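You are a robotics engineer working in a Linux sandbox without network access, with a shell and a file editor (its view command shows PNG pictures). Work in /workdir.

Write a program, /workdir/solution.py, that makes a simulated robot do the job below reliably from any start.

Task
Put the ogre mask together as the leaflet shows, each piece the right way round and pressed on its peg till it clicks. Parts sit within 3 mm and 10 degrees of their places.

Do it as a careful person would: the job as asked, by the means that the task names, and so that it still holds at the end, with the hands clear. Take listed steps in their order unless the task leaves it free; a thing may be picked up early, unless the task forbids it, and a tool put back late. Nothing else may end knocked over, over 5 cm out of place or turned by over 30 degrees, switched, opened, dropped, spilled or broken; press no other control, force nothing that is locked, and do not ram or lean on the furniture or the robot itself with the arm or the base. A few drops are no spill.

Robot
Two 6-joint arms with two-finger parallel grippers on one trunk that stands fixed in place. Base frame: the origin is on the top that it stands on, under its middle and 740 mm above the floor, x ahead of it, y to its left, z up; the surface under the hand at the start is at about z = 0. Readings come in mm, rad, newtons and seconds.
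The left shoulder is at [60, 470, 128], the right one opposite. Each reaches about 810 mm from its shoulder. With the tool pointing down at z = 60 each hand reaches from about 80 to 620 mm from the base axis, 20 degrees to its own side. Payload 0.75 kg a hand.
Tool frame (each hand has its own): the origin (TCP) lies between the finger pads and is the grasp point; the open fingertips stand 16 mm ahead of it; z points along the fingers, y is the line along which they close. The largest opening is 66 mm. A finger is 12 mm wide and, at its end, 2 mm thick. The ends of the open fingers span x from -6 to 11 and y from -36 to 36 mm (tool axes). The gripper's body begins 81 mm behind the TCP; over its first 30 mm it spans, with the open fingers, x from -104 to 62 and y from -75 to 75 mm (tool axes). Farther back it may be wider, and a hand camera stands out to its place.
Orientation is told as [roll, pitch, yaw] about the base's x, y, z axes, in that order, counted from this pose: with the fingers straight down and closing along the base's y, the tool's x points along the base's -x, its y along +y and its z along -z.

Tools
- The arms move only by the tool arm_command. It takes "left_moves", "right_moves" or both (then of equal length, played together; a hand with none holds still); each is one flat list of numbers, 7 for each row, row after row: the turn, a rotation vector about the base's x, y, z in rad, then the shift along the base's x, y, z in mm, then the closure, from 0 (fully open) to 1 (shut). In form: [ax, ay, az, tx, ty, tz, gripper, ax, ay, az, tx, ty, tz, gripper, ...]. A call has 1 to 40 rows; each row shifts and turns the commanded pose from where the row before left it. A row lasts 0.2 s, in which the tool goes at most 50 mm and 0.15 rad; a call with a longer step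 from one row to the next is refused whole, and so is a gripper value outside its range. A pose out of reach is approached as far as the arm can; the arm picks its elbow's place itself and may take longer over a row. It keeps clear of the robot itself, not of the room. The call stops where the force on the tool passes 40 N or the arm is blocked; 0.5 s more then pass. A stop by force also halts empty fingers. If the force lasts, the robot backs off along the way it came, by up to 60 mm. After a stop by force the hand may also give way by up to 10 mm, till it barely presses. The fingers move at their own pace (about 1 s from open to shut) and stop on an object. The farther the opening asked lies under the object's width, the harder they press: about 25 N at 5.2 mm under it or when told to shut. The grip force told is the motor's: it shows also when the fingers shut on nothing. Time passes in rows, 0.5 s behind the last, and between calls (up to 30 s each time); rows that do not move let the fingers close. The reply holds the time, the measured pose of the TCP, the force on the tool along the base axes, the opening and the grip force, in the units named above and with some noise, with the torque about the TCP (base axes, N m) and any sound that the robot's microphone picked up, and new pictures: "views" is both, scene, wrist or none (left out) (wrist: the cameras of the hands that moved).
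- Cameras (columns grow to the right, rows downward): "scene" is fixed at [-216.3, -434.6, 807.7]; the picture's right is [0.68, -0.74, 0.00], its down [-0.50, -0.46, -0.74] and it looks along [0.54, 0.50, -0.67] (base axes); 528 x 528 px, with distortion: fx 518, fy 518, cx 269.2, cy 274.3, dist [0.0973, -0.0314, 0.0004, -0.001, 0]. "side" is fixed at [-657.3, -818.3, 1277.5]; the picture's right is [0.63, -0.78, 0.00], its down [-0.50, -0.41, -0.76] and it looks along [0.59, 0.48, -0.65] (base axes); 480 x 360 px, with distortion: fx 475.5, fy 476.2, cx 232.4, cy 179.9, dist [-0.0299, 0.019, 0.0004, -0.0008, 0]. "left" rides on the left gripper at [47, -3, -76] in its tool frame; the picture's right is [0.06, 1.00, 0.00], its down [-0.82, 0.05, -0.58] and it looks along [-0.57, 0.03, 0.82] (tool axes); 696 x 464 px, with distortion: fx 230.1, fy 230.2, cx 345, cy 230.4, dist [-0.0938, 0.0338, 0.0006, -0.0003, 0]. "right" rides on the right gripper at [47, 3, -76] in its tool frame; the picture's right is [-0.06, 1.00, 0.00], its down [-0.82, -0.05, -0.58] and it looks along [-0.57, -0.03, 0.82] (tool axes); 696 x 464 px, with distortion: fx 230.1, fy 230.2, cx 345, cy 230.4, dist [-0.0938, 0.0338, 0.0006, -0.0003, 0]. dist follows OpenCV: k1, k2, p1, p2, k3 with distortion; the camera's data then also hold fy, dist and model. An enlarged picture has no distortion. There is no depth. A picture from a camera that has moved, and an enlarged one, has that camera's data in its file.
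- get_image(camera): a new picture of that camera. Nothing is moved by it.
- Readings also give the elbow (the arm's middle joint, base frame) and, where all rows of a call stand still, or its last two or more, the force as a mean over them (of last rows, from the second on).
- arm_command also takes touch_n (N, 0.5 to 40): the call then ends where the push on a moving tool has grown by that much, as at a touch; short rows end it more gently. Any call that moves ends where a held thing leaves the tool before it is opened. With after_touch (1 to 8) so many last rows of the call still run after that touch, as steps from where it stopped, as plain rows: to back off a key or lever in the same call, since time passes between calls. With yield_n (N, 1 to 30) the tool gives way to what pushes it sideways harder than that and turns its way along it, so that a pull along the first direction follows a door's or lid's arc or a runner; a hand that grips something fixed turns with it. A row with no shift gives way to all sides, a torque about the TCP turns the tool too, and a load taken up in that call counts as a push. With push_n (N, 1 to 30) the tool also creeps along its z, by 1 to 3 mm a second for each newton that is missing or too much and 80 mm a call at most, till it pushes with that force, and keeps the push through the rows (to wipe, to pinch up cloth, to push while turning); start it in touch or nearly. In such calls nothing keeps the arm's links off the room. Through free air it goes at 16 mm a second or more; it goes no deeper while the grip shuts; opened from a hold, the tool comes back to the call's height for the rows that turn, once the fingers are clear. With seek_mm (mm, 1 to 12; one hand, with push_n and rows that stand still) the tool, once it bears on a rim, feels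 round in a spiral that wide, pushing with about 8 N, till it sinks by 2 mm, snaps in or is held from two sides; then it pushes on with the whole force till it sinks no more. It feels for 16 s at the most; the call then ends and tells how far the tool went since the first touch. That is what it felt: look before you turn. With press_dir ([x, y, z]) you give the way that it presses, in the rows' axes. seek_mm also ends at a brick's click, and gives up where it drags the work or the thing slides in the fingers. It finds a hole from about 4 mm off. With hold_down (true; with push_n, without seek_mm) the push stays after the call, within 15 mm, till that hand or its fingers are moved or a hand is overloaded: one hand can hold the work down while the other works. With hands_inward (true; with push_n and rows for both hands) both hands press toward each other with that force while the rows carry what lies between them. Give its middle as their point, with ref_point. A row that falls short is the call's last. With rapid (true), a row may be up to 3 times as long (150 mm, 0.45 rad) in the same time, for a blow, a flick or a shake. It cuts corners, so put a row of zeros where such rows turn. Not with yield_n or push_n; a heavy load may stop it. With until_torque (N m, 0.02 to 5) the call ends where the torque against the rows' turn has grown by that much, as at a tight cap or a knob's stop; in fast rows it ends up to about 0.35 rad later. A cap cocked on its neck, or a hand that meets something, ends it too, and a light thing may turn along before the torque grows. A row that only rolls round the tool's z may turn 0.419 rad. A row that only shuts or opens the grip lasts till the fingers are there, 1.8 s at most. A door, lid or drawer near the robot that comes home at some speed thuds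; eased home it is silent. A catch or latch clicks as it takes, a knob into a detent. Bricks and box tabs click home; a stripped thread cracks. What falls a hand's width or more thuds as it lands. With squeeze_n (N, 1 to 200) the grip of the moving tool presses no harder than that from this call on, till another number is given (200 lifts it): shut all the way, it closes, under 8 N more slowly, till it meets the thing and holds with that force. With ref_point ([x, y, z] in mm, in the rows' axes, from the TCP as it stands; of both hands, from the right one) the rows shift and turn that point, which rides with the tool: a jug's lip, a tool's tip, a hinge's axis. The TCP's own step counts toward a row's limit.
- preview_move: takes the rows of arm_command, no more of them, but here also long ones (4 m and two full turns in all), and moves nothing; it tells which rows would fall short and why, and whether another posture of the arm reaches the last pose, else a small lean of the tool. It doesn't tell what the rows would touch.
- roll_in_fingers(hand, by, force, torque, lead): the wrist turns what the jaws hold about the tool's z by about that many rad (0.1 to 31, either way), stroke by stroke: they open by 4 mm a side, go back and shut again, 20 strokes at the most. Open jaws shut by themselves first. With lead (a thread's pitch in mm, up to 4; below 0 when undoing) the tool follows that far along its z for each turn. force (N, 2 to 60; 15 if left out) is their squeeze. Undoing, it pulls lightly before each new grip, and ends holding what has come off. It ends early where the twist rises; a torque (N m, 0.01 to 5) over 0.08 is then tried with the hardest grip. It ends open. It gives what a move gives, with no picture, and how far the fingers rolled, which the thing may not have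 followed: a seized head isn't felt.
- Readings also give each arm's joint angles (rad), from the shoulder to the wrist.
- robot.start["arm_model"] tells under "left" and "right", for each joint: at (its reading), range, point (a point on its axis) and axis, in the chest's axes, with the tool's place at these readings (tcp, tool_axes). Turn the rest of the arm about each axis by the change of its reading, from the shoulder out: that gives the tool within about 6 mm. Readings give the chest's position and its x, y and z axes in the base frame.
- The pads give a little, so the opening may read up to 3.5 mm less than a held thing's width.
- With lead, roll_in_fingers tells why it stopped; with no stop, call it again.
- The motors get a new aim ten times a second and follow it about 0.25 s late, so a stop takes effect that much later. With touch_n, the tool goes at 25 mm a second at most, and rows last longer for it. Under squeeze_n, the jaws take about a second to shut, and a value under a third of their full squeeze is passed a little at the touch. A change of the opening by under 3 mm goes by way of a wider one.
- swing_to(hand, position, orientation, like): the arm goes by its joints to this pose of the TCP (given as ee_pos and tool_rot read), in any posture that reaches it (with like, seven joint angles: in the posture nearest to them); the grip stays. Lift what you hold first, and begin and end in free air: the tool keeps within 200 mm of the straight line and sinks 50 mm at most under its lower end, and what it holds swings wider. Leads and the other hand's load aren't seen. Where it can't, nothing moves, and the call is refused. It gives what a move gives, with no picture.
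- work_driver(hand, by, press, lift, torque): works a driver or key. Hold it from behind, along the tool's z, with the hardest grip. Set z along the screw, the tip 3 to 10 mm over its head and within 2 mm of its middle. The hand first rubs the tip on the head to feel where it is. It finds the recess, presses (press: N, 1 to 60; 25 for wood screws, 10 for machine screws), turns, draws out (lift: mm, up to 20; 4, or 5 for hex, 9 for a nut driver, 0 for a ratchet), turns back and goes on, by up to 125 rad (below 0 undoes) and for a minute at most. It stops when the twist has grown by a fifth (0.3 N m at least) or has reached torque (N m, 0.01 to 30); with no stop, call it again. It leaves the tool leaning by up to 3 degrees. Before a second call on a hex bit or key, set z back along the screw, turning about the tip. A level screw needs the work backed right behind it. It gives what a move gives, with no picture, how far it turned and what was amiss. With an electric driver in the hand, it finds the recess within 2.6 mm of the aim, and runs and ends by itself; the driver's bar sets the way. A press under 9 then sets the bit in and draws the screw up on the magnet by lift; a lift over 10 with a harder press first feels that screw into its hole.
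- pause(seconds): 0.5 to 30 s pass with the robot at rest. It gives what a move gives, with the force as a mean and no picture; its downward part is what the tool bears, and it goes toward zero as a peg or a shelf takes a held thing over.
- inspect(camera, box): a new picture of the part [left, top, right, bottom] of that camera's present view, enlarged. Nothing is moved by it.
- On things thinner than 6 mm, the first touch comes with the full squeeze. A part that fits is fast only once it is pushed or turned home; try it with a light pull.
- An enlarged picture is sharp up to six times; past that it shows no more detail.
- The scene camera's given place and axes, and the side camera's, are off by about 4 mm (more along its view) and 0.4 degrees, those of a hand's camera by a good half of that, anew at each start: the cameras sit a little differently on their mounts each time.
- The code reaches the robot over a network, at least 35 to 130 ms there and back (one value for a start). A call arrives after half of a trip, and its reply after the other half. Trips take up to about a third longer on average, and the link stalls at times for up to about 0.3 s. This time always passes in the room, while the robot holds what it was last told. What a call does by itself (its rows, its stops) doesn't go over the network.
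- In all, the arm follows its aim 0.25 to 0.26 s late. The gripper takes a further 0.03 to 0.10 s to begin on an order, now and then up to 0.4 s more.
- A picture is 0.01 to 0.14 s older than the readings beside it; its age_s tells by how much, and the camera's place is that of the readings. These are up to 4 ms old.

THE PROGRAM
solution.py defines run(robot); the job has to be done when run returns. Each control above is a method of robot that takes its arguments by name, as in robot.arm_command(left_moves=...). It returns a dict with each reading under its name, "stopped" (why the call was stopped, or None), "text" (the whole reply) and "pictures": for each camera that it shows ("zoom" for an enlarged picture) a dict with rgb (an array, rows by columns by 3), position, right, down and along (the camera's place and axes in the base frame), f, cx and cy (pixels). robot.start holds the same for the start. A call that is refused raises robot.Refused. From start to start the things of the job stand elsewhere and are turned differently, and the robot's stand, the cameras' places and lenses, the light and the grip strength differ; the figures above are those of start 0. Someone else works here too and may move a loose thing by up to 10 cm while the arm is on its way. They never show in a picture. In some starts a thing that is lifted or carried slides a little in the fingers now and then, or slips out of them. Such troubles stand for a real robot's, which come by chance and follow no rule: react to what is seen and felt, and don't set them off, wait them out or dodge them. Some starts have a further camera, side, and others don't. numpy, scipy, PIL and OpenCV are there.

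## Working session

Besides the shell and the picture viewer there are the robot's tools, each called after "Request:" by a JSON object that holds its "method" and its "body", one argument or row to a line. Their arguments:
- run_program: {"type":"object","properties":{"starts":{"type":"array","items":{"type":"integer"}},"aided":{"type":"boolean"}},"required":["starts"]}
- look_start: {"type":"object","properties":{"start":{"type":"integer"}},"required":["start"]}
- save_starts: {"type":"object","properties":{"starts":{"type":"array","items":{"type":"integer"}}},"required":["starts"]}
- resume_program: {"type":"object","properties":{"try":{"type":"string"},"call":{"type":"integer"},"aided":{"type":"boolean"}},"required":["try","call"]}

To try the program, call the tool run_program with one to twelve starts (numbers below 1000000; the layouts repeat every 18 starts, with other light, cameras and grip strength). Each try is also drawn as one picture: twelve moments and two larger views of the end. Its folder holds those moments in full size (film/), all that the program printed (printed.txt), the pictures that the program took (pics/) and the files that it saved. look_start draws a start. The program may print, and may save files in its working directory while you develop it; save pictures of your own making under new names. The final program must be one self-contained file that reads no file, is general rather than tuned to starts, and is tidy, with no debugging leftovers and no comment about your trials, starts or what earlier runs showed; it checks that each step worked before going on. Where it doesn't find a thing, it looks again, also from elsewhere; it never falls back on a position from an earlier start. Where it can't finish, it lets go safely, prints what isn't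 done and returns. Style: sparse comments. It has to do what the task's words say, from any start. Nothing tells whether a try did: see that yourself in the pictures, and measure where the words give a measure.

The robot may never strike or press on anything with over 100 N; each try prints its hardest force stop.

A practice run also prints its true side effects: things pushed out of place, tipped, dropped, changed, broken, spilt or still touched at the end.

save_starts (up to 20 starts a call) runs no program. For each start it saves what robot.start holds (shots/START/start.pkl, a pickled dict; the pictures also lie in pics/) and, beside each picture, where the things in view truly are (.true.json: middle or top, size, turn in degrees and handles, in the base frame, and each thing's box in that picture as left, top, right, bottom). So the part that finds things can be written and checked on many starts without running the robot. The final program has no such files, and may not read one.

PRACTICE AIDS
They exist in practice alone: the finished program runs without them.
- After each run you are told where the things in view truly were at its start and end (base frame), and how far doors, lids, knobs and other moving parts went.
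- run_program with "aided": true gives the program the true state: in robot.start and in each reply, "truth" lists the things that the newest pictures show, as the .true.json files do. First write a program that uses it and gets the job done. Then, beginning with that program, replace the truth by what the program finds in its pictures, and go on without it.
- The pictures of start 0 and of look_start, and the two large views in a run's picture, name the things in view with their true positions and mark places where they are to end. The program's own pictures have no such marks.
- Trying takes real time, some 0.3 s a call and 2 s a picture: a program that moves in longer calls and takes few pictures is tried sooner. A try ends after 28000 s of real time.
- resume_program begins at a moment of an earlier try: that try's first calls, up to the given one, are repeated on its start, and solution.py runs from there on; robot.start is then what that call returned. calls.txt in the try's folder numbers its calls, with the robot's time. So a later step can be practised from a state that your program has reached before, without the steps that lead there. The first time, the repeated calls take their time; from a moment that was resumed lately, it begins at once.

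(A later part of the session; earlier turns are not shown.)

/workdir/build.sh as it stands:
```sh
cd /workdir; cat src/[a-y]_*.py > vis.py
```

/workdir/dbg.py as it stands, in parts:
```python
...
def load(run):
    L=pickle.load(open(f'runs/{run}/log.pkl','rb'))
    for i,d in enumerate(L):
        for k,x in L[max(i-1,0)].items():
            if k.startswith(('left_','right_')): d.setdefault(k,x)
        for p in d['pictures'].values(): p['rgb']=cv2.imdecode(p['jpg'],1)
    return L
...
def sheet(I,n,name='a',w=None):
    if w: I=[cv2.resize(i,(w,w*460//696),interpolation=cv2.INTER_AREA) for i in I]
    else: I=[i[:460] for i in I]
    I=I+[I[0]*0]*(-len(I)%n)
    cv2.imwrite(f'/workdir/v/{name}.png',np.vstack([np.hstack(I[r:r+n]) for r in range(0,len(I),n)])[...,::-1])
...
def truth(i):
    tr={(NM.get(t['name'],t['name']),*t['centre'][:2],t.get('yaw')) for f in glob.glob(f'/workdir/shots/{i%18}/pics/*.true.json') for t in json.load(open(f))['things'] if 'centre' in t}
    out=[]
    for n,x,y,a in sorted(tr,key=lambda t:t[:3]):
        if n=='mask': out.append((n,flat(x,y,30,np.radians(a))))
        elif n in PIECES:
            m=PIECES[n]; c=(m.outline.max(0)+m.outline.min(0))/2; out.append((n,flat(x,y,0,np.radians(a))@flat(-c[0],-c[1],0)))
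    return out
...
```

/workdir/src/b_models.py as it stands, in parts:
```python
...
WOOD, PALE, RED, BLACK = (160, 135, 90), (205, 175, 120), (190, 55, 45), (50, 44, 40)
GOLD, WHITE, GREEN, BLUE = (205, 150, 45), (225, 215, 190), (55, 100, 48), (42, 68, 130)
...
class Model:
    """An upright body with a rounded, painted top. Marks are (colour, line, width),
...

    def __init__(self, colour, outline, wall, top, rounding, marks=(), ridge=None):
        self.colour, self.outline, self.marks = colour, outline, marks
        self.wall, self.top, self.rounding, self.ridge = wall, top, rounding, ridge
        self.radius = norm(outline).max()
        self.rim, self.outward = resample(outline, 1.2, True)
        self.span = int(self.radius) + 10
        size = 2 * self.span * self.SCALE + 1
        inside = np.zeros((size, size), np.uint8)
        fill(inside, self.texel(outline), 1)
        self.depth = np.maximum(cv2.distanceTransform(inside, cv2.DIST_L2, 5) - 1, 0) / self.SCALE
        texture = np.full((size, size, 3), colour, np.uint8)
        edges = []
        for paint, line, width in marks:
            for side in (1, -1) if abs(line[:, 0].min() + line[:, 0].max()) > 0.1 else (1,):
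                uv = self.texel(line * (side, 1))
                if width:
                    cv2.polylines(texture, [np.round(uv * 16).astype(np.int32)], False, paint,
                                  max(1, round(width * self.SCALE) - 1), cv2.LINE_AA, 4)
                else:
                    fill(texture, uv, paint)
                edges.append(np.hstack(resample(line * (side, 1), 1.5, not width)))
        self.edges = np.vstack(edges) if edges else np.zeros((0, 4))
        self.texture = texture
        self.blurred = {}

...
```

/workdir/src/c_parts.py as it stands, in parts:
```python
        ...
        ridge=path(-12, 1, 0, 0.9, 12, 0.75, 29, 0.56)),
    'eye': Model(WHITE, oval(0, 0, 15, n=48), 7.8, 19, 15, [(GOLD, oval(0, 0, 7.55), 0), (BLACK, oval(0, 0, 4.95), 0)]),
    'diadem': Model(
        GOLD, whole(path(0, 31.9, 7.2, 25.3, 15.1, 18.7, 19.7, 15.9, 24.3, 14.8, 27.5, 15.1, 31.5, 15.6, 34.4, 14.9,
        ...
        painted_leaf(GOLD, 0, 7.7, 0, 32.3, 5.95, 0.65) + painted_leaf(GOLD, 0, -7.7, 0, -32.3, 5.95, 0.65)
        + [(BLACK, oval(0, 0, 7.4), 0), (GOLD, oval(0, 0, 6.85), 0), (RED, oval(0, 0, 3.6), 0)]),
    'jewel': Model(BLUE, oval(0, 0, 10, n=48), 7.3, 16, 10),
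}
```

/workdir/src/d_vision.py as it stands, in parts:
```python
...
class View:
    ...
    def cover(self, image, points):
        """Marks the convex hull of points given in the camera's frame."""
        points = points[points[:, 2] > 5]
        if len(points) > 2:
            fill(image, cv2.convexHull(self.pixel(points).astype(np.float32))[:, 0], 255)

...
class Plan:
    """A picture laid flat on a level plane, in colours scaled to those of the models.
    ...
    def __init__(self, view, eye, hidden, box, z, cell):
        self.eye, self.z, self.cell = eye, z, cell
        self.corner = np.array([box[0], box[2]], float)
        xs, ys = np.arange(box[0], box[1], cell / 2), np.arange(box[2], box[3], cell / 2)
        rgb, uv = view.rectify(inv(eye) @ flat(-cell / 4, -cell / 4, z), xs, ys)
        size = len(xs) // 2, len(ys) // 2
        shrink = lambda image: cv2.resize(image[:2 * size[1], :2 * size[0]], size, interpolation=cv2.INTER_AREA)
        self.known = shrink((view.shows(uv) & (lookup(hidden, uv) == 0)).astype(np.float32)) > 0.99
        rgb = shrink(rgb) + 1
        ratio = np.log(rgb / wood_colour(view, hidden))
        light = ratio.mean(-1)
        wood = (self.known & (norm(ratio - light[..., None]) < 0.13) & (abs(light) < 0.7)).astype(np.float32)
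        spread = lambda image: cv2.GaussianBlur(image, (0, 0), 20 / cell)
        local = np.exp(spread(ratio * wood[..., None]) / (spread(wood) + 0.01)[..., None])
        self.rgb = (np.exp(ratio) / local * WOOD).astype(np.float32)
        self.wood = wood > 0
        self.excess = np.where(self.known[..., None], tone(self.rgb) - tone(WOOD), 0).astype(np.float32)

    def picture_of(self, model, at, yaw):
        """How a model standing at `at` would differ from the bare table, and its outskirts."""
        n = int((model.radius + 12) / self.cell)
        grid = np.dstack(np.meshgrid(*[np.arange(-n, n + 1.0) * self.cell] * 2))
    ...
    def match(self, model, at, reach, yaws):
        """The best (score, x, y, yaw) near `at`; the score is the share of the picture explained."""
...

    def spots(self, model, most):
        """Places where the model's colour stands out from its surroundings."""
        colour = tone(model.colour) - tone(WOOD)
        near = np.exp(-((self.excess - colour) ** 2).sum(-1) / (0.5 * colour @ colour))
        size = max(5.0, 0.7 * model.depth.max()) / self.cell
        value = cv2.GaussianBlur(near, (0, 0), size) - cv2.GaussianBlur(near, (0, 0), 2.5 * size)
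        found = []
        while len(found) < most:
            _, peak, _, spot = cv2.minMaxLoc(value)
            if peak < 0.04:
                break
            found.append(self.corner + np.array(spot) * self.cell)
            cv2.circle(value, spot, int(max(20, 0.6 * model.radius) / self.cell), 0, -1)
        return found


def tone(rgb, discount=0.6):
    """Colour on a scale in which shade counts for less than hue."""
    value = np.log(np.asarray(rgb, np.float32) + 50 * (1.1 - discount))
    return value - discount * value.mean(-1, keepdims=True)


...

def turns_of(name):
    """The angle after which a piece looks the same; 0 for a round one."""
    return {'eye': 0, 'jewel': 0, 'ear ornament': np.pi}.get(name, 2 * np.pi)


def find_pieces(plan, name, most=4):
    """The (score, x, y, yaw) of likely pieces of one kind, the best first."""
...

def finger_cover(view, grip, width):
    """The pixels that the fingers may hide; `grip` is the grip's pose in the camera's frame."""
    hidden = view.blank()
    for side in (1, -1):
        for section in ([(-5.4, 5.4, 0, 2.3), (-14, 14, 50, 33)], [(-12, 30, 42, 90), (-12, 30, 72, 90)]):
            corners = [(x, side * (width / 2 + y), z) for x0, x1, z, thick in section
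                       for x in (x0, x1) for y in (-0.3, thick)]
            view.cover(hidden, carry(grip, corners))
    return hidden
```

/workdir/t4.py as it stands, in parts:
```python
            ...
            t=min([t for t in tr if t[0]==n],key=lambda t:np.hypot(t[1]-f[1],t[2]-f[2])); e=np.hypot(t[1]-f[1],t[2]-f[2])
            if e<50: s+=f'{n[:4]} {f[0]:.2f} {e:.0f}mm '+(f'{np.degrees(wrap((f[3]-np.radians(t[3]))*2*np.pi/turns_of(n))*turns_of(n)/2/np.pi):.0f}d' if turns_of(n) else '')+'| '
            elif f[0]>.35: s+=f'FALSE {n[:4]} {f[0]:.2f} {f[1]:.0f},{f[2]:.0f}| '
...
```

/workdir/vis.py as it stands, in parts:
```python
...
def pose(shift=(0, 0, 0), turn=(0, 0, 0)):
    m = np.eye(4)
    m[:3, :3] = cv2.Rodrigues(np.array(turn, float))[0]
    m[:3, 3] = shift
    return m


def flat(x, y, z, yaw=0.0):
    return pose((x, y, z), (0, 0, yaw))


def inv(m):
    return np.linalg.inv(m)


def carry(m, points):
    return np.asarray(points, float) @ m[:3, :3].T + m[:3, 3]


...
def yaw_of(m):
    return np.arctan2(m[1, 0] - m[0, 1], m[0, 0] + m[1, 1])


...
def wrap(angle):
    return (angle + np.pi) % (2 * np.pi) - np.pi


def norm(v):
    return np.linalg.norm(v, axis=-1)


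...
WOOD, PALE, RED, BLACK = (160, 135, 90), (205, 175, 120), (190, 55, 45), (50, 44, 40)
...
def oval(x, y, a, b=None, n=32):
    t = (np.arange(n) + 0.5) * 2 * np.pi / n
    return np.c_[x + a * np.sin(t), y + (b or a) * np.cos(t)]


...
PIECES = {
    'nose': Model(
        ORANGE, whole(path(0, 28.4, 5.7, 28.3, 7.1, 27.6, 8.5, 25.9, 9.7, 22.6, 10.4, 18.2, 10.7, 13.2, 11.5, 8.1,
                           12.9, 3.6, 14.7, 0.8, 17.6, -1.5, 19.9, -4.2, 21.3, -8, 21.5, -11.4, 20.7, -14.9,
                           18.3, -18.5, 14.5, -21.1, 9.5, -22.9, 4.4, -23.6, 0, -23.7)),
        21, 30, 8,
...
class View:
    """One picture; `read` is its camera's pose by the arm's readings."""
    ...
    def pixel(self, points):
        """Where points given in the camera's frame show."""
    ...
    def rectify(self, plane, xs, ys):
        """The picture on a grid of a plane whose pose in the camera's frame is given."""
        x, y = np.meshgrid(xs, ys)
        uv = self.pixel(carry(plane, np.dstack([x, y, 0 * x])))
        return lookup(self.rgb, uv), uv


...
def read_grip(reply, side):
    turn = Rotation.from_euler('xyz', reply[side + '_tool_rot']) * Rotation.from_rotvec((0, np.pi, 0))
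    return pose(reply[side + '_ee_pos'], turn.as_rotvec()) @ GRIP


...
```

```bash
cd /workdir && python3 - <<'E'
from dbg import *
I=[];S=[]
for i in range(18):
    T={t['name']:t for f in glob.glob(f'shots/{i}/pics/*.true.json') for t in json.load(open(f))['things']}
    if i==0: print(list(T))
    st=pickle.load(open(f'shots/{i}/start.pkl','rb')); v=View(st['pictures']['scene']); t=T.get('leaflet')
    print(i,t and (t['centre'],t['yaw'],t.get('size')), v.read[:3,3], round(v.f), 'side' in st['pictures'])
    I.append(v.rgb.astype(np.uint8)[60:520])
sheet([cv2.resize(i,(317,276),interpolation=cv2.INTER_AREA) for i in I],6)
E
```

```text
['ogre mask', 'carved nose', 'round eye', 'gilt diadem', 'eyebrow', 'fanged mouth', 'moustache', 'ear ornament', 'brow jewel', 'enamel tin']
0 None [-216.3 -434.6  807.7] 518 True
1 ([583.0, -159.0, 133.0], -99.0, [420.0, 193.0, 265.0]) [  46.6 -430.4  896. ] 490 True
2 ([596.0, -143.0, 133.0], -99.0, [420.0, 193.0, 265.0]) [-659.2 -891.8 1088.7] 720 True
3 ([583.0, -159.0, 133.0], -99.0, [420.0, 193.0, 265.0]) [-432.2 -530.7  972.8] 632 True
4 ([597.0, -132.0, 133.0], -101.0, [420.0, 193.0, 265.0]) [182.6 967.5 638.2] 428 True
5 ([583.0, -159.0, 133.0], -99.0, [420.0, 193.0, 265.0]) [-382.2 -453.  1119.9] 548 True
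6 ([583.0, -159.0, 133.0], -99.0, [420.0, 193.0, 265.0]) [ 625.4 1100.5 1519.3] 720 True
7 ([583.0, -159.0, 133.0], -99.0, [420.0, 193.0, 265.0]) [-334.3 -769.6  814.1] 662 True
8 ([579.0, -156.0, 133.0], -97.0, [420.0, 193.0, 265.0]) [686.5 514.8 861.2] 490 True
9 ([619.0, -124.0, 133.0], -99.0, [420.0, 193.0, 265.0]) [-415.3 -579.3  917.1] 576 True
10 ([601.0, -142.0, 133.0], -103.0, [420.0, 193.0, 265.0]) [ 164.  1057.8  917.4] 720 True
11 ([583.0, -159.0, 133.0], -99.0, [420.0, 193.0, 265.0]) [-276.3 -601.7 1011.9] 661 True
12 ([583.0, -159.0, 133.0], -99.0, [420.0, 193.0, 265.0]) [ -849.9 -1416.2  1243.4] 720 True
13 ([583.0, -159.0, 133.0], -99.0, [420.0, 193.0, 265.0]) [-410.3 -548.7  962.2] 720 True
14 ([583.0, -159.0, 133.0], -99.0, [420.0, 193.0, 265.0]) [-254.3 -369.3  640.6] 433 True
15 ([619.0, -124.0, 133.0], -99.0, [420.0, 193.0, 265.0]) [ -915.2 -1298.2  1207.4] 720 True
16 ([583.0, -159.0, 133.0], -99.0, [420.0, 193.0, 265.0]) [-357.9 -568.1 1047.3] 580 True
17 ([619.0, -124.0, 133.0], -99.0, [420.0, 193.0, 265.0]) [570.4 795.1 773.6] 561 True
```

View /workdir/v/a.png

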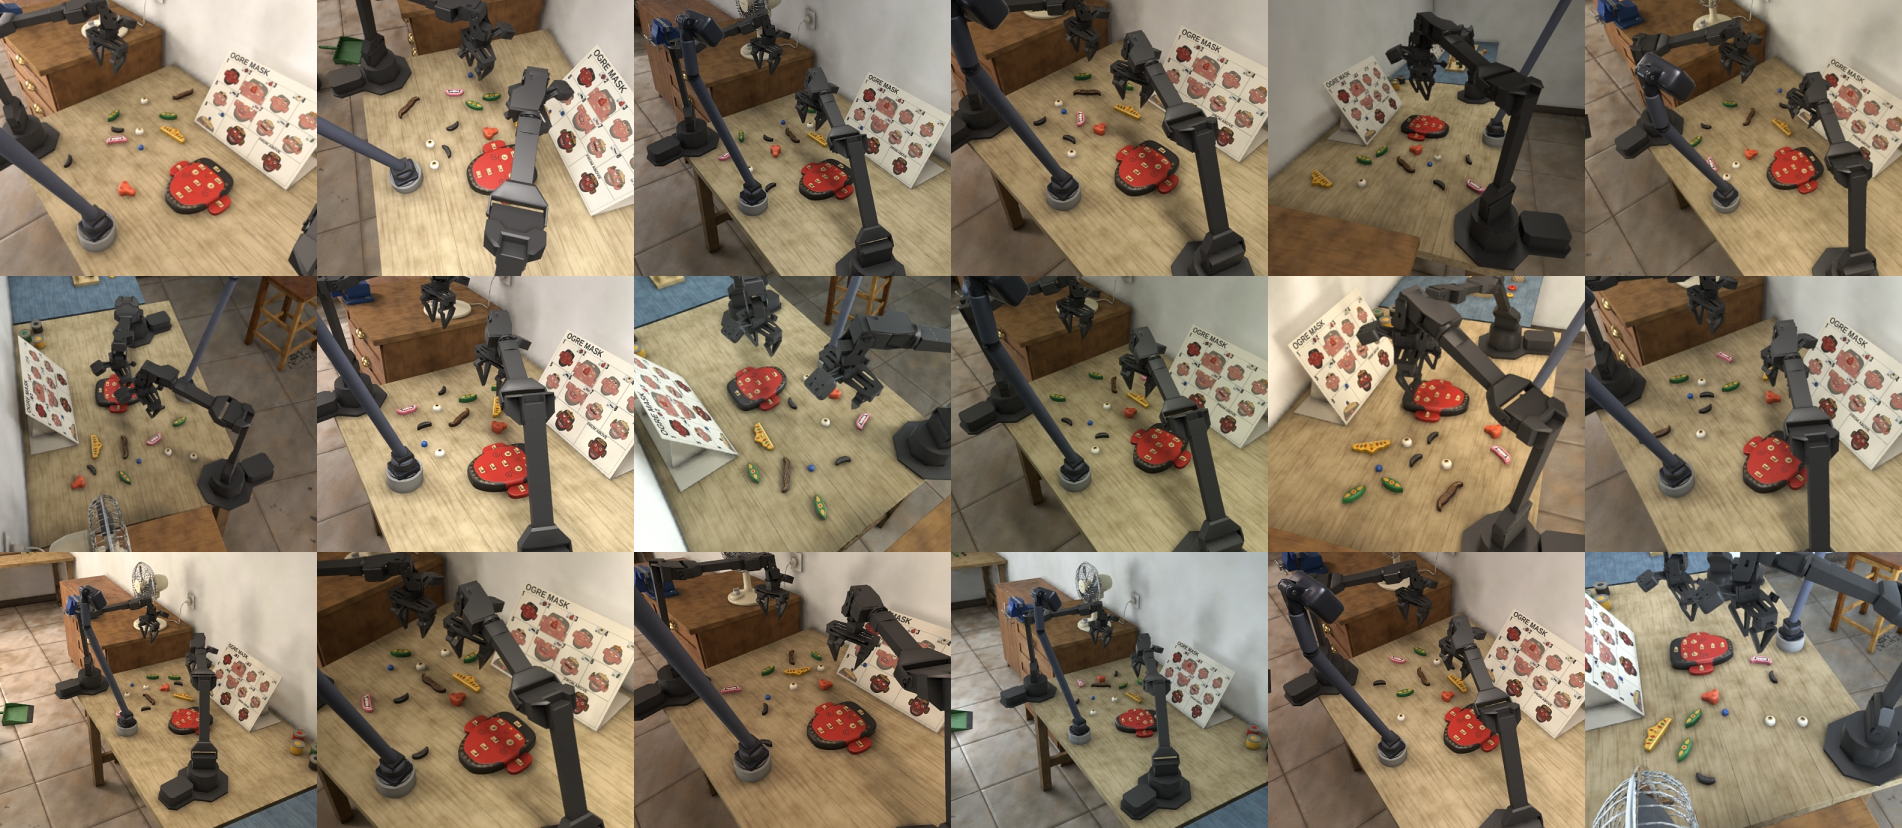

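```bash
cd /workdir && cat > g1.py <<'E'
from dbg import *
I=[]
def draw(i,cam='scene'):
    st=pickle.load(open(f'shots/{i}/start.pkl','rb')); v=View(st['pictures'][cam]); im=cv2.resize(v.rgb,None,fx=1.2,fy=1.2).clip(0,255).astype(np.uint8)
    def line(P,c):
        P=np.array(P,float); uv=v.pixel(carry(inv(v.read),P))*1.2; cv2.polylines(im,[uv.astype(np.int32)],False,c,1,cv2.LINE_AA)
    for z,r,x in [(0,45,0),(35,45,0),(70,30,0),(200,20,-45),(400,20,-115)]: o=oval(x,0,r); line(np.c_[np.vstack([o,o[:1]]),np.full(33,z)],(0,255,255))
    line([(0,0,70),(-115,0,400),(-184,0,600)],(255,255,0))
    for z in (0,150): line([(700,430,z),(200,430,z),(200,800,z)],(0,255,0))
    line([(500,430,0),(500,430,200)],(0,255,0))
    T={t['name']:t for f in glob.glob(f'shots/{i}/pics/*.true.json') for t in json.load(open(f))['things']}
    if 'leaflet' in T:
        t=T['leaflet']; P=flat(*t['centre'][:2],0,np.radians(t['yaw'])); line(carry(P,[(-210,-96,0),(210,-96,0),(210,60,265),(-210,60,265),(-210,-96,0),(-210,96,0)]),(255,0,255))
    I.append(im[:630,:630])
for i in (1,2,4,8,15,6): draw(i)
cv2.imwrite('v/a.png',np.vstack([np.hstack(I[:3]),np.hstack(I[3:])])[...,::-1])
E
python3 g1.py
```

```text
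(no output)
```

View /workdir/v/a.png

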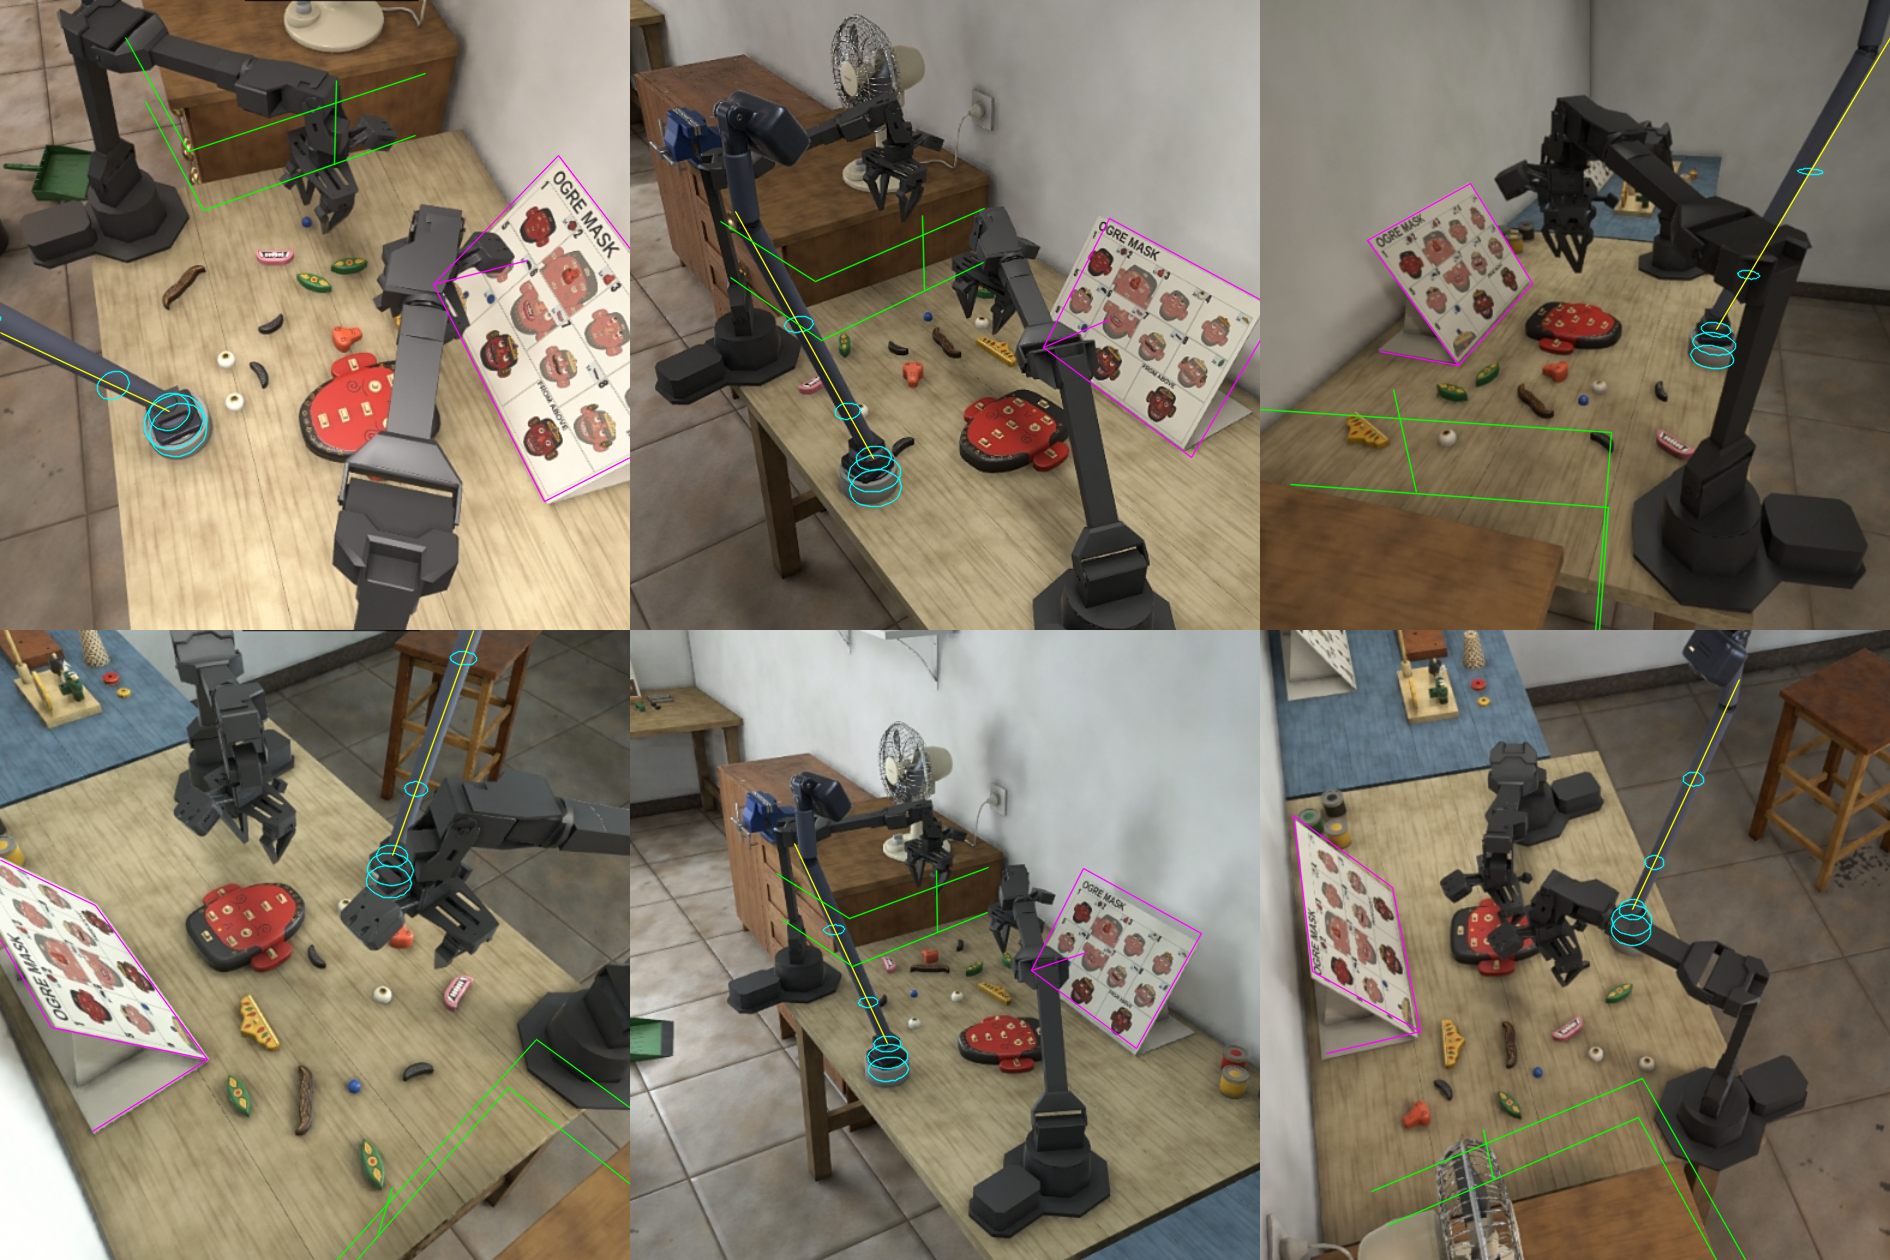

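```bash
cd /workdir && python3 - <<'E'
from dbg import *
from scipy.optimize import least_squares
V={i:View(pickle.load(open(f'shots/{i}/start.pkl','rb'))['pictures']['scene']) for i in range(18)}
def tri(obs):
    f=lambda p:np.concatenate([V[i].pixel(carry(inv(V[i].read),p))-np.array(u)/1.2 for i,u in obs]); r=least_squares(f,[300,500,100]); print(r.x,r.fun)
tri([(1,(172,103)),(4,(302,545)),(6,(392,543))])
tri([(1,(461,45)),(2,(361,174))])
tri([(2,(355,262)),(1,(462,130))])
I=[]
for i in range(1,18):
    T={t['name']:t for f in glob.glob(f'shots/{i}/pics/*.true.json') for t in json.load(open(f))['things']}; t=T['leaflet']
    st=pickle.load(open(f'shots/{i}/start.pkl','rb')); best=None
    P=flat(*t['centre'][:2],0,np.radians(t['yaw']))@pose((0,-96,0),(np.radians(62),0,0))
    for c,p in st['pictures'].items():
        v=View(p); im,uv=v.rectify(inv(v.read)@P,np.arange(-220,220,1.4),np.arange(305,-5,-1.4)); s=(im.min(-1)>90).mean()**4*np.sqrt(abs(cv2.contourArea(np.float32([uv[0,0],uv[0,-1],uv[-1,-1],uv[-1,0]]))))
        if best is None or s>best[0]: best=(s,im)
    I.append(best[1].astype(np.uint8))
sheet(I,6)
E
```

```text
[245.2  592.71 126.63] [ 9.98 -0.86  0.64 -0.23  8.05 -0.94]
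[774.57 452.94 188.29] [-4.75 -5.62  7.04  6.29]
[1003.4   666.96 -243.61] [ 9.71  6.03 -7.81 -7.34]
```

View /workdir/v/a.png

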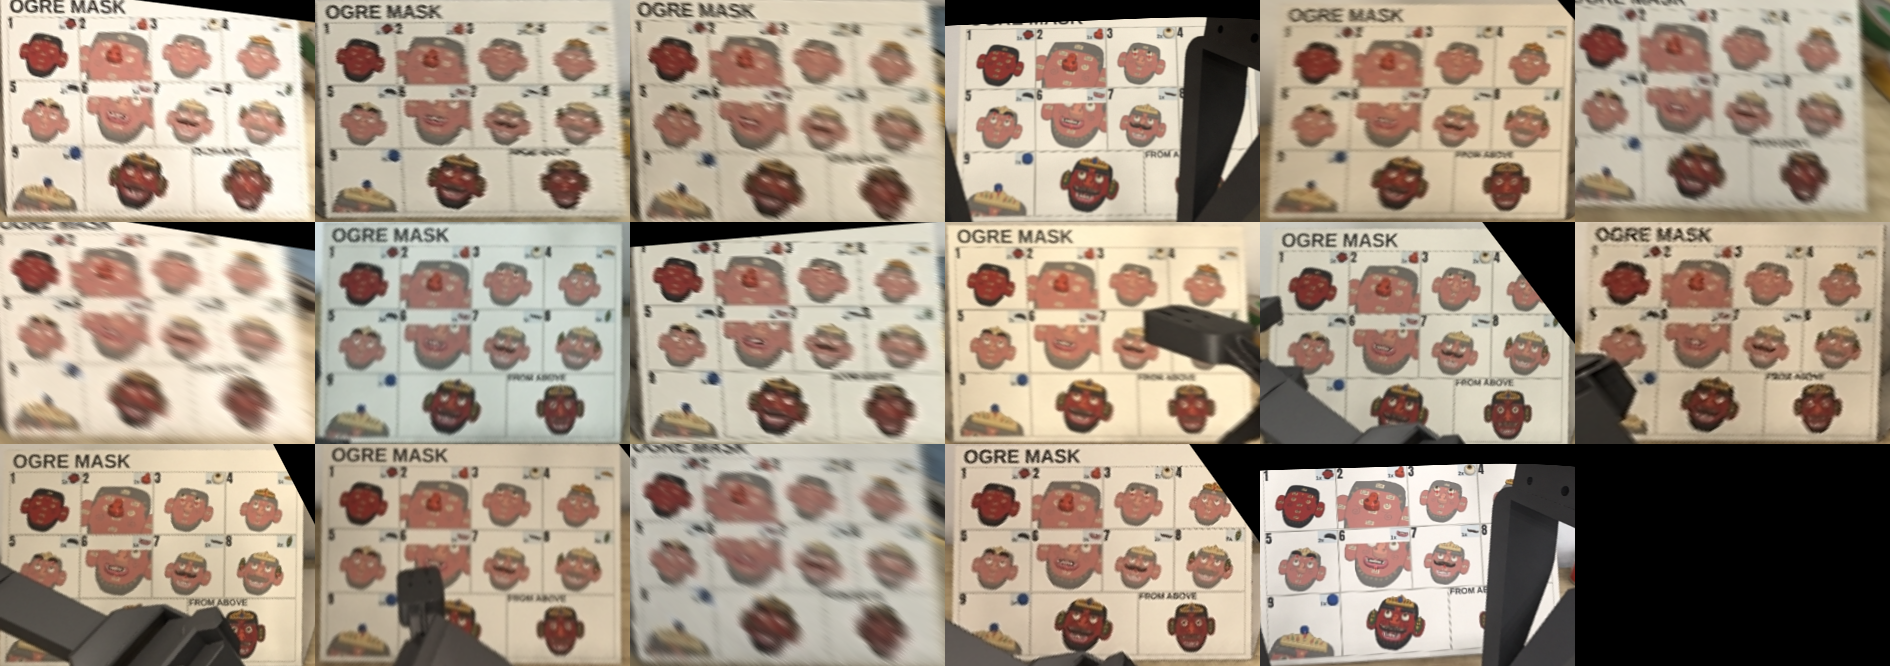

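```bash
cd /workdir
python3 - <<'E'
s=open('src/d_vision.py').read()
a=s.index("    def spots(self"); b=s.index("def tone(")
s=s[:a]+'''    def spots(self, model, most):
        """Places where the model's colour stands out from bare table around it."""
        colour = tone(model.colour) - tone(WOOD)
        near = np.exp(-((self.excess - colour) ** 2).sum(-1) / (0.5 * colour @ colour)) * self.known
        size = max(5.0, 0.7 * model.depth.max())
        blur = lambda image, mm: cv2.GaussianBlur(np.float32(image), (0, 0), mm / self.cell)
        bare = blur(self.wood, 28) / (blur(self.known, 28) + 0.05)
        value = (blur(near, size) - blur(near, 2.5 * size)) * np.clip(2.5 * bare - 0.5, 0, 1)
        found = []
        while len(found) < most:
            _, peak, _, spot = cv2.minMaxLoc(value)
            if peak < 0.04:
                break
            found.append(self.corner + np.array(spot) * self.cell)
            cv2.circle(value, spot, int(max(20, model.radius) / self.cell), 0, -1)
        return found


'''+s[b:]
open('src/d_vision.py','w').write(s)
E
bash build.sh; cat > t8.py <<'E'
from dbg import *
import time
I=[]
for i in range(18):
    d=pickle.load(open(f'shots/{i}/start.pkl','rb')); h='left'; v=View(d['pictures'][h]); G=inv(v.read)@read_grip(d,h); hd=finger_cover(v,G,66); T=truth(i)
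    t0=time.time(); pl=Plan(v,v.read,hd,(0,740,-80,460),10,2.0); s=f'{i}: '
    im=np.ascontiguousarray(np.clip(pl.rgb*(0.4+0.6*pl.known[...,None]),0,255).astype(np.uint8))
    for n in PIECES:
        for f in find_pieces(pl,n):
            t=min([P for m,P in T if m==n],key=lambda P:norm(P[:2,3]-f[1:3])); e=norm(t[:2,3]-f[1:3]); u=tuple(((np.array(f[1:3])-pl.corner)/2).astype(int))
            if e<55: s+=f'{n[:4]} {f[0]:.2f} '+('FLIP ' if turns_of(n)>4 and abs(wrap(f[3]-yaw_of(t)))>.5 else '')+'| '
            elif f[0]>.3: s+=f'FALSE {n[:4]} {f[0]:.2f}| '
            if f[0]>.3: cv2.putText(im,n[:3]+n[-1],(u[0]+6,u[1]),0,.35,(0,0,255) if e<55 else (255,0,0))
    print(s,round(time.time()-t0,1)); I.append(im)
sheet(I[:15],5)
E
python3 t8.py
```

```text
0: FALSE nose 0.61| FALSE nose 0.60| eye 0.68 | eye 0.44 | eyeb 0.85 | mout 0.67 | mous 0.90 | ear  0.81 | ear  0.79 | jewe 0.93 |  17.4
1: nose 0.75 | FALSE nose 0.37| FALSE eye 0.31| diad 0.60 | diad 0.44 FLIP | FALSE eyeb 0.32| eyeb 0.32 | mout 0.76 | ear  0.84 | ear  0.67 | jewe 0.92 |  18.0
2: nose 0.85 | FALSE nose 0.53| eye 0.50 | diad -1.00 FLIP | FALSE eyeb 0.61| FALSE eyeb 0.39| mous 0.64 | FALSE mous 0.36| ear  0.84 | ear  0.79 | jewe 0.92 |  15.9
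3: nose 0.55 FLIP | diad 0.86 | FALSE eyeb 0.39| FALSE eyeb 0.37| mout 0.05 | mous 0.82 | ear  0.86 | ear  0.83 |  14.9
4: nose 0.87 | FALSE nose 0.61| FALSE nose 0.56| eye 0.42 | diad 0.80 | eyeb 0.86 | FALSE eyeb 0.72| FALSE eyeb 0.70| mous 0.84 | FALSE mous 0.50| ear  0.79 | ear  0.76 | jewe 0.91 |  12.4
5: nose 0.83 | FALSE nose 0.55| diad -0.78 FLIP | eyeb 0.86 | eyeb 0.82 | FALSE eyeb 0.69| FALSE mous 0.40| ear  0.84 | jewe 0.90 |  12.1
6: nose 0.84 | FALSE nose 0.58| diad 0.09 | eyeb 0.87 | FALSE eyeb 0.68| FALSE eyeb 0.35| mout 0.68 | FALSE mous 0.68| ear  0.87 | jewe 0.89 |  13.1
7: nose 0.86 | FALSE nose 0.55| eye 0.62 | diad -0.02 | eyeb 0.87 | mout -1.00 | mous 0.51 | FALSE mous 0.50| FALSE mous 0.31| ear  0.70 | ear  0.69 |  12.5
8: FALSE nose 0.63| eye 0.67 | FALSE eye 0.30| diad 0.17 FLIP | eyeb 0.86 | eyeb 0.85 | mous 0.65 | ear  0.83 | ear  0.61 | jewe 0.89 |  11.3
9: nose 0.88 | FALSE nose 0.56| eye 0.64 | eyeb 0.57 FLIP | FALSE eyeb 0.50| mout 0.65 | mous 0.88 | ear  0.84 | ear  0.79 | jewe 0.90 |  12.4
10: FALSE nose 0.60| FALSE nose 0.52| FALSE nose 0.33| eye 0.65 | eye 0.55 | diad 0.82 | eyeb 0.90 | FALSE eyeb 0.31| mous 0.31 | ear  0.78 | ear  0.72 | jewe 0.89 |  13.5
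11: FALSE nose 0.55| FALSE nose 0.33| nose -0.97 | eye 0.74 | diad 0.85 | eyeb 0.88 | eyeb 0.82 | FALSE eyeb 0.71| mout 0.73 | FALSE mous 0.66| FALSE mous 0.51| ear  0.85 | ear  0.74 | jewe 0.92 |  12.7
12: nose 0.85 | FALSE nose 0.60| eye 0.62 | diad 0.78 | eyeb 0.87 | FALSE eyeb 0.34| eyeb 0.30 FLIP | mous 0.58 | mous -0.33 | ear  0.83 | ear  0.81 | ear  -0.32 | jewe 0.90 |  19.6
13: nose 0.90 | FALSE nose 0.55| eye 0.43 | eye 0.42 | diad 0.01 | eyeb 0.78 | FALSE eyeb 0.31| mous 0.66 | FALSE mous 0.31| ear  0.80 | ear  0.77 | jewe 0.88 |  19.5
14: nose 0.83 | eye 0.50 | diad 0.77 | mous 0.75 | FALSE mous 0.67| ear  0.16 | ear  -0.82 |  16.0
15: nose 0.86 | FALSE nose 0.64| FALSE nose 0.56| eye 0.58 | diad 0.81 | eyeb 0.83 | FALSE eyeb 0.75| mout 0.62 | mous 0.75 | FALSE mous 0.38| ear  0.82 | ear  0.71 | jewe 0.92 |  17.4
16: nose 0.83 | eye 0.59 | diad 0.85 | diad 0.09 FLIP | eyeb 0.79 | FALSE eyeb 0.52| eyeb -0.34 | mout 0.77 | ear  0.84 | ear  0.13 | jewe 0.91 |  17.9
17: nose 0.86 | FALSE nose 0.63| FALSE nose 0.54| eye 0.72 | diad 0.70 | diad -0.35 FLIP | eyeb 0.88 | FALSE eyeb 0.64| mous 0.83 | ear  0.71 | ear  0.63 | jewe 0.93 |  13.9
```

View /workdir/v/a.png

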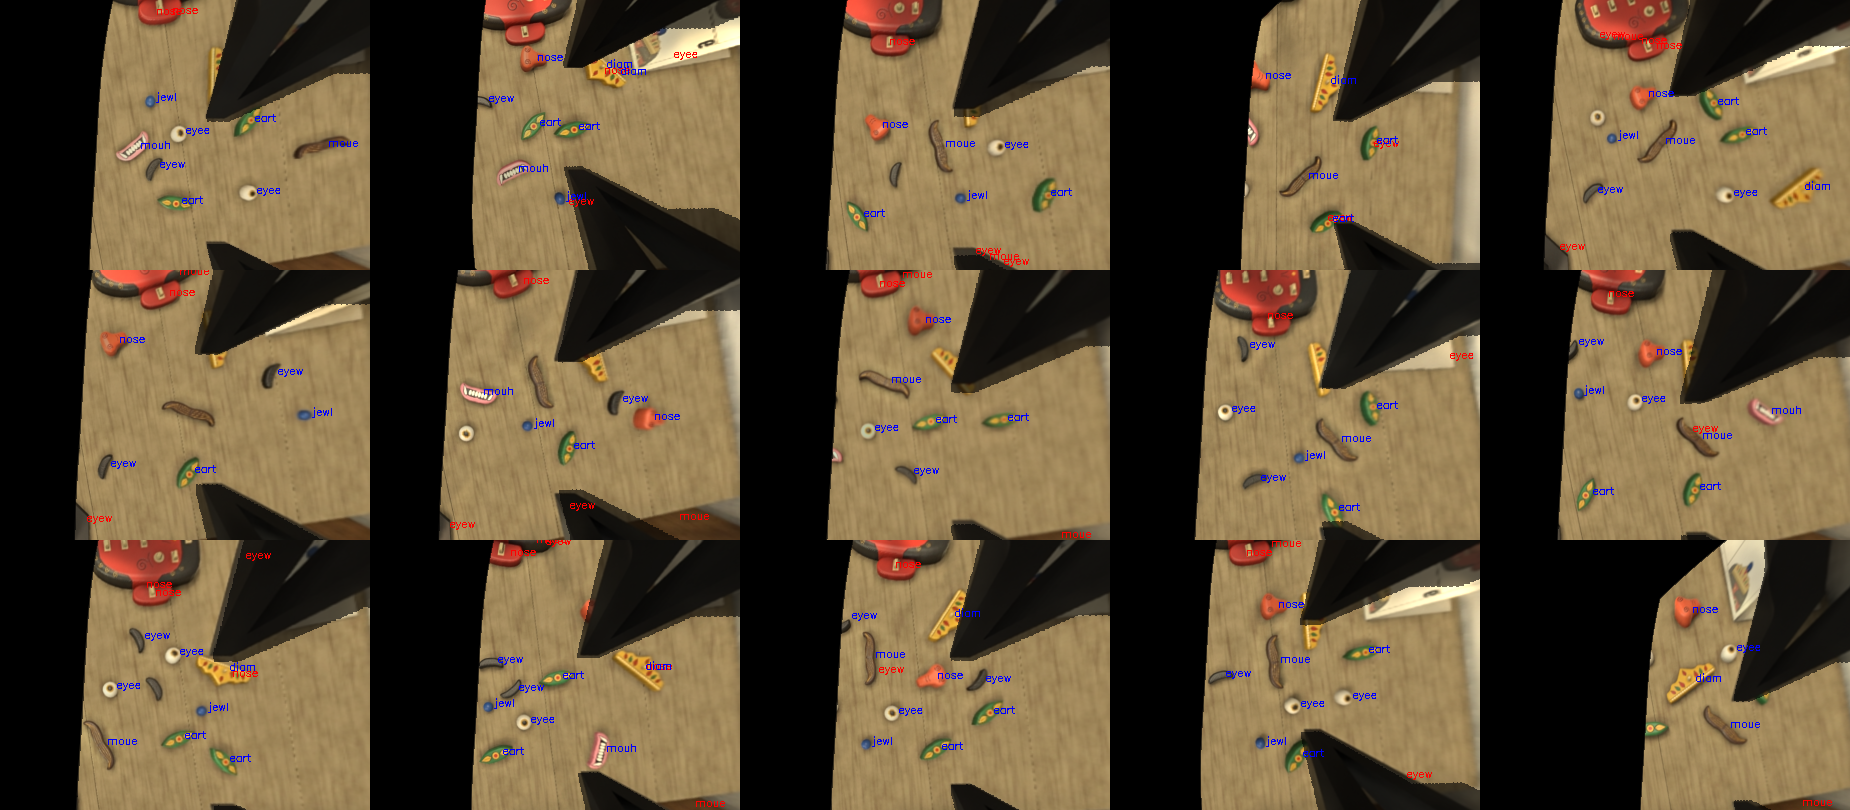

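```bash
cd /workdir && python3 - <<'E'
s=open('src/d_vision.py').read()
s=s.replace("""        self.wood = wood > 0
        self.excess = np.where(self.known[..., None], tone(self.rgb) - tone(WOOD), 0).astype(np.float32)
""","""        self.excess = np.where(self.known[..., None], tone(self.rgb) - tone(WOOD), 0).astype(np.float32)
        stands_out = cv2.morphologyEx(np.uint8(norm(self.excess) > 0.2), cv2.MORPH_OPEN, np.ones((3, 3)))
        _, blobs, stats, _ = cv2.connectedComponentsWithStats(stands_out)
        self.small = (blobs > 0) & (stats[blobs, cv2.CC_STAT_AREA] * cell ** 2 < 11000)
""")
a=s.index("    def spots(self"); b=s.index("def tone(")
s=s[:a]+'''    def spots(self, model):
        """Places where something small has the model's colour."""
        colour = tone(model.colour) - tone(WOOD)
        near = np.float32(np.exp(-((self.excess - colour) ** 2).sum(-1) / (0.5 * colour @ colour)) * self.small)
        value = cv2.GaussianBlur(near, (0, 0), max(5.0, 0.7 * model.depth.max()) / self.cell)
        found = []
        while len(found) < 7 and value.max() > 0.12:
            spot = cv2.minMaxLoc(value)[3]
            found.append(self.corner + np.array(spot) * self.cell)
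            cv2.circle(value, spot, int(max(24, model.radius) / self.cell), 0, -1)
        return found


'''+s[b:]
a=s.index("def turns_of("); b=s.index("def finger_cover(")
s=s[:a]+'''def find_pieces(plan, model):
    """The (score, x, y, yaw) of likely pieces of one kind, the best first."""
    found = []
    for spot in plan.spots(model):
        yaws = np.arange(0, model.period, np.pi / 12) if model.period else [0]
        found.append(plan.match(model, spot, 0.6 * model.radius + 4, yaws))
    return sorted(found, reverse=True)


'''+s[b:]
open('src/d_vision.py','w').write(s)
s=open('src/b_models.py').read()
s=s.replace("""filled where the width is 0, and are painted on both sides of the y axis.\"\"\"""","""filled where the width is 0, and are painted on both sides of the y axis. It looks
    the same after a turn by `period`, which is 0 for a round one.\"\"\"""")
s=s.replace("marks=(), ridge=None):\n        self.colour, self.outline, self.marks = colour, outline, marks","marks=(), ridge=None, period=2 * np.pi):\n        self.colour, self.outline, self.marks, self.period = colour, outline, marks, period")
open('src/b_models.py','w').write(s)
s=open('src/c_parts.py').read()
s=s.replace("Model(WHITE, oval(0, 0, 15, n=48), 7.8, 19, 15, [(GOLD, oval(0, 0, 7.55), 0), (BLACK, oval(0, 0, 4.95), 0)]),","Model(WHITE, oval(0, 0, 15, n=48), 7.8, 19, 15,\n                 [(GOLD, oval(0, 0, 7.55), 0), (BLACK, oval(0, 0, 4.95), 0)], period=0),")
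s=s.replace("(RED, oval(0, 0, 3.6), 0)]),","(RED, oval(0, 0, 3.6), 0)], period=np.pi),").replace("7.3, 16, 10),","7.3, 16, 10, period=0),")
open('src/c_parts.py','w').write(s)
s=open('t8.py').read()
s=s.replace("find_pieces(pl,n)","find_pieces(pl,PIECES[n])").replace("turns_of(n)>4","PIECES[n].period>4").replace("print(s,round(time.time()-t0,1))","print(s.count('FALSE'),round(time.time()-t0,1),end='; ')").replace("n[:3]+n[-1]","n[:3]+n[-1]+f'{f[0]*100:.0f}'").replace("(u[0]+6,u[1])","(u[0]+6,u[1]+10*(e>=55))")
s=s.replace("t0=time.time();","M=dict(T)['mask']; v.cover(hd,carry(inv(v.read)@M,np.c_[oval(0,0,135),np.full(32,-10)])); t0=time.time();")
open('t8.py','w').write(s)
E
bash build.sh; python3 t8.py
```

```text
7 25.3; 8 18.4; 6 17.4; 6 22.8; 11 20.8; 9 18.6; 12 19.6; 3 19.6; 15 20.6; 5 19.3; 3 17.9; 9 21.1; 6 14.4; 3 20.9; 14 20.1; 1 23.3; 6 21.2; 3 17.3; 
```

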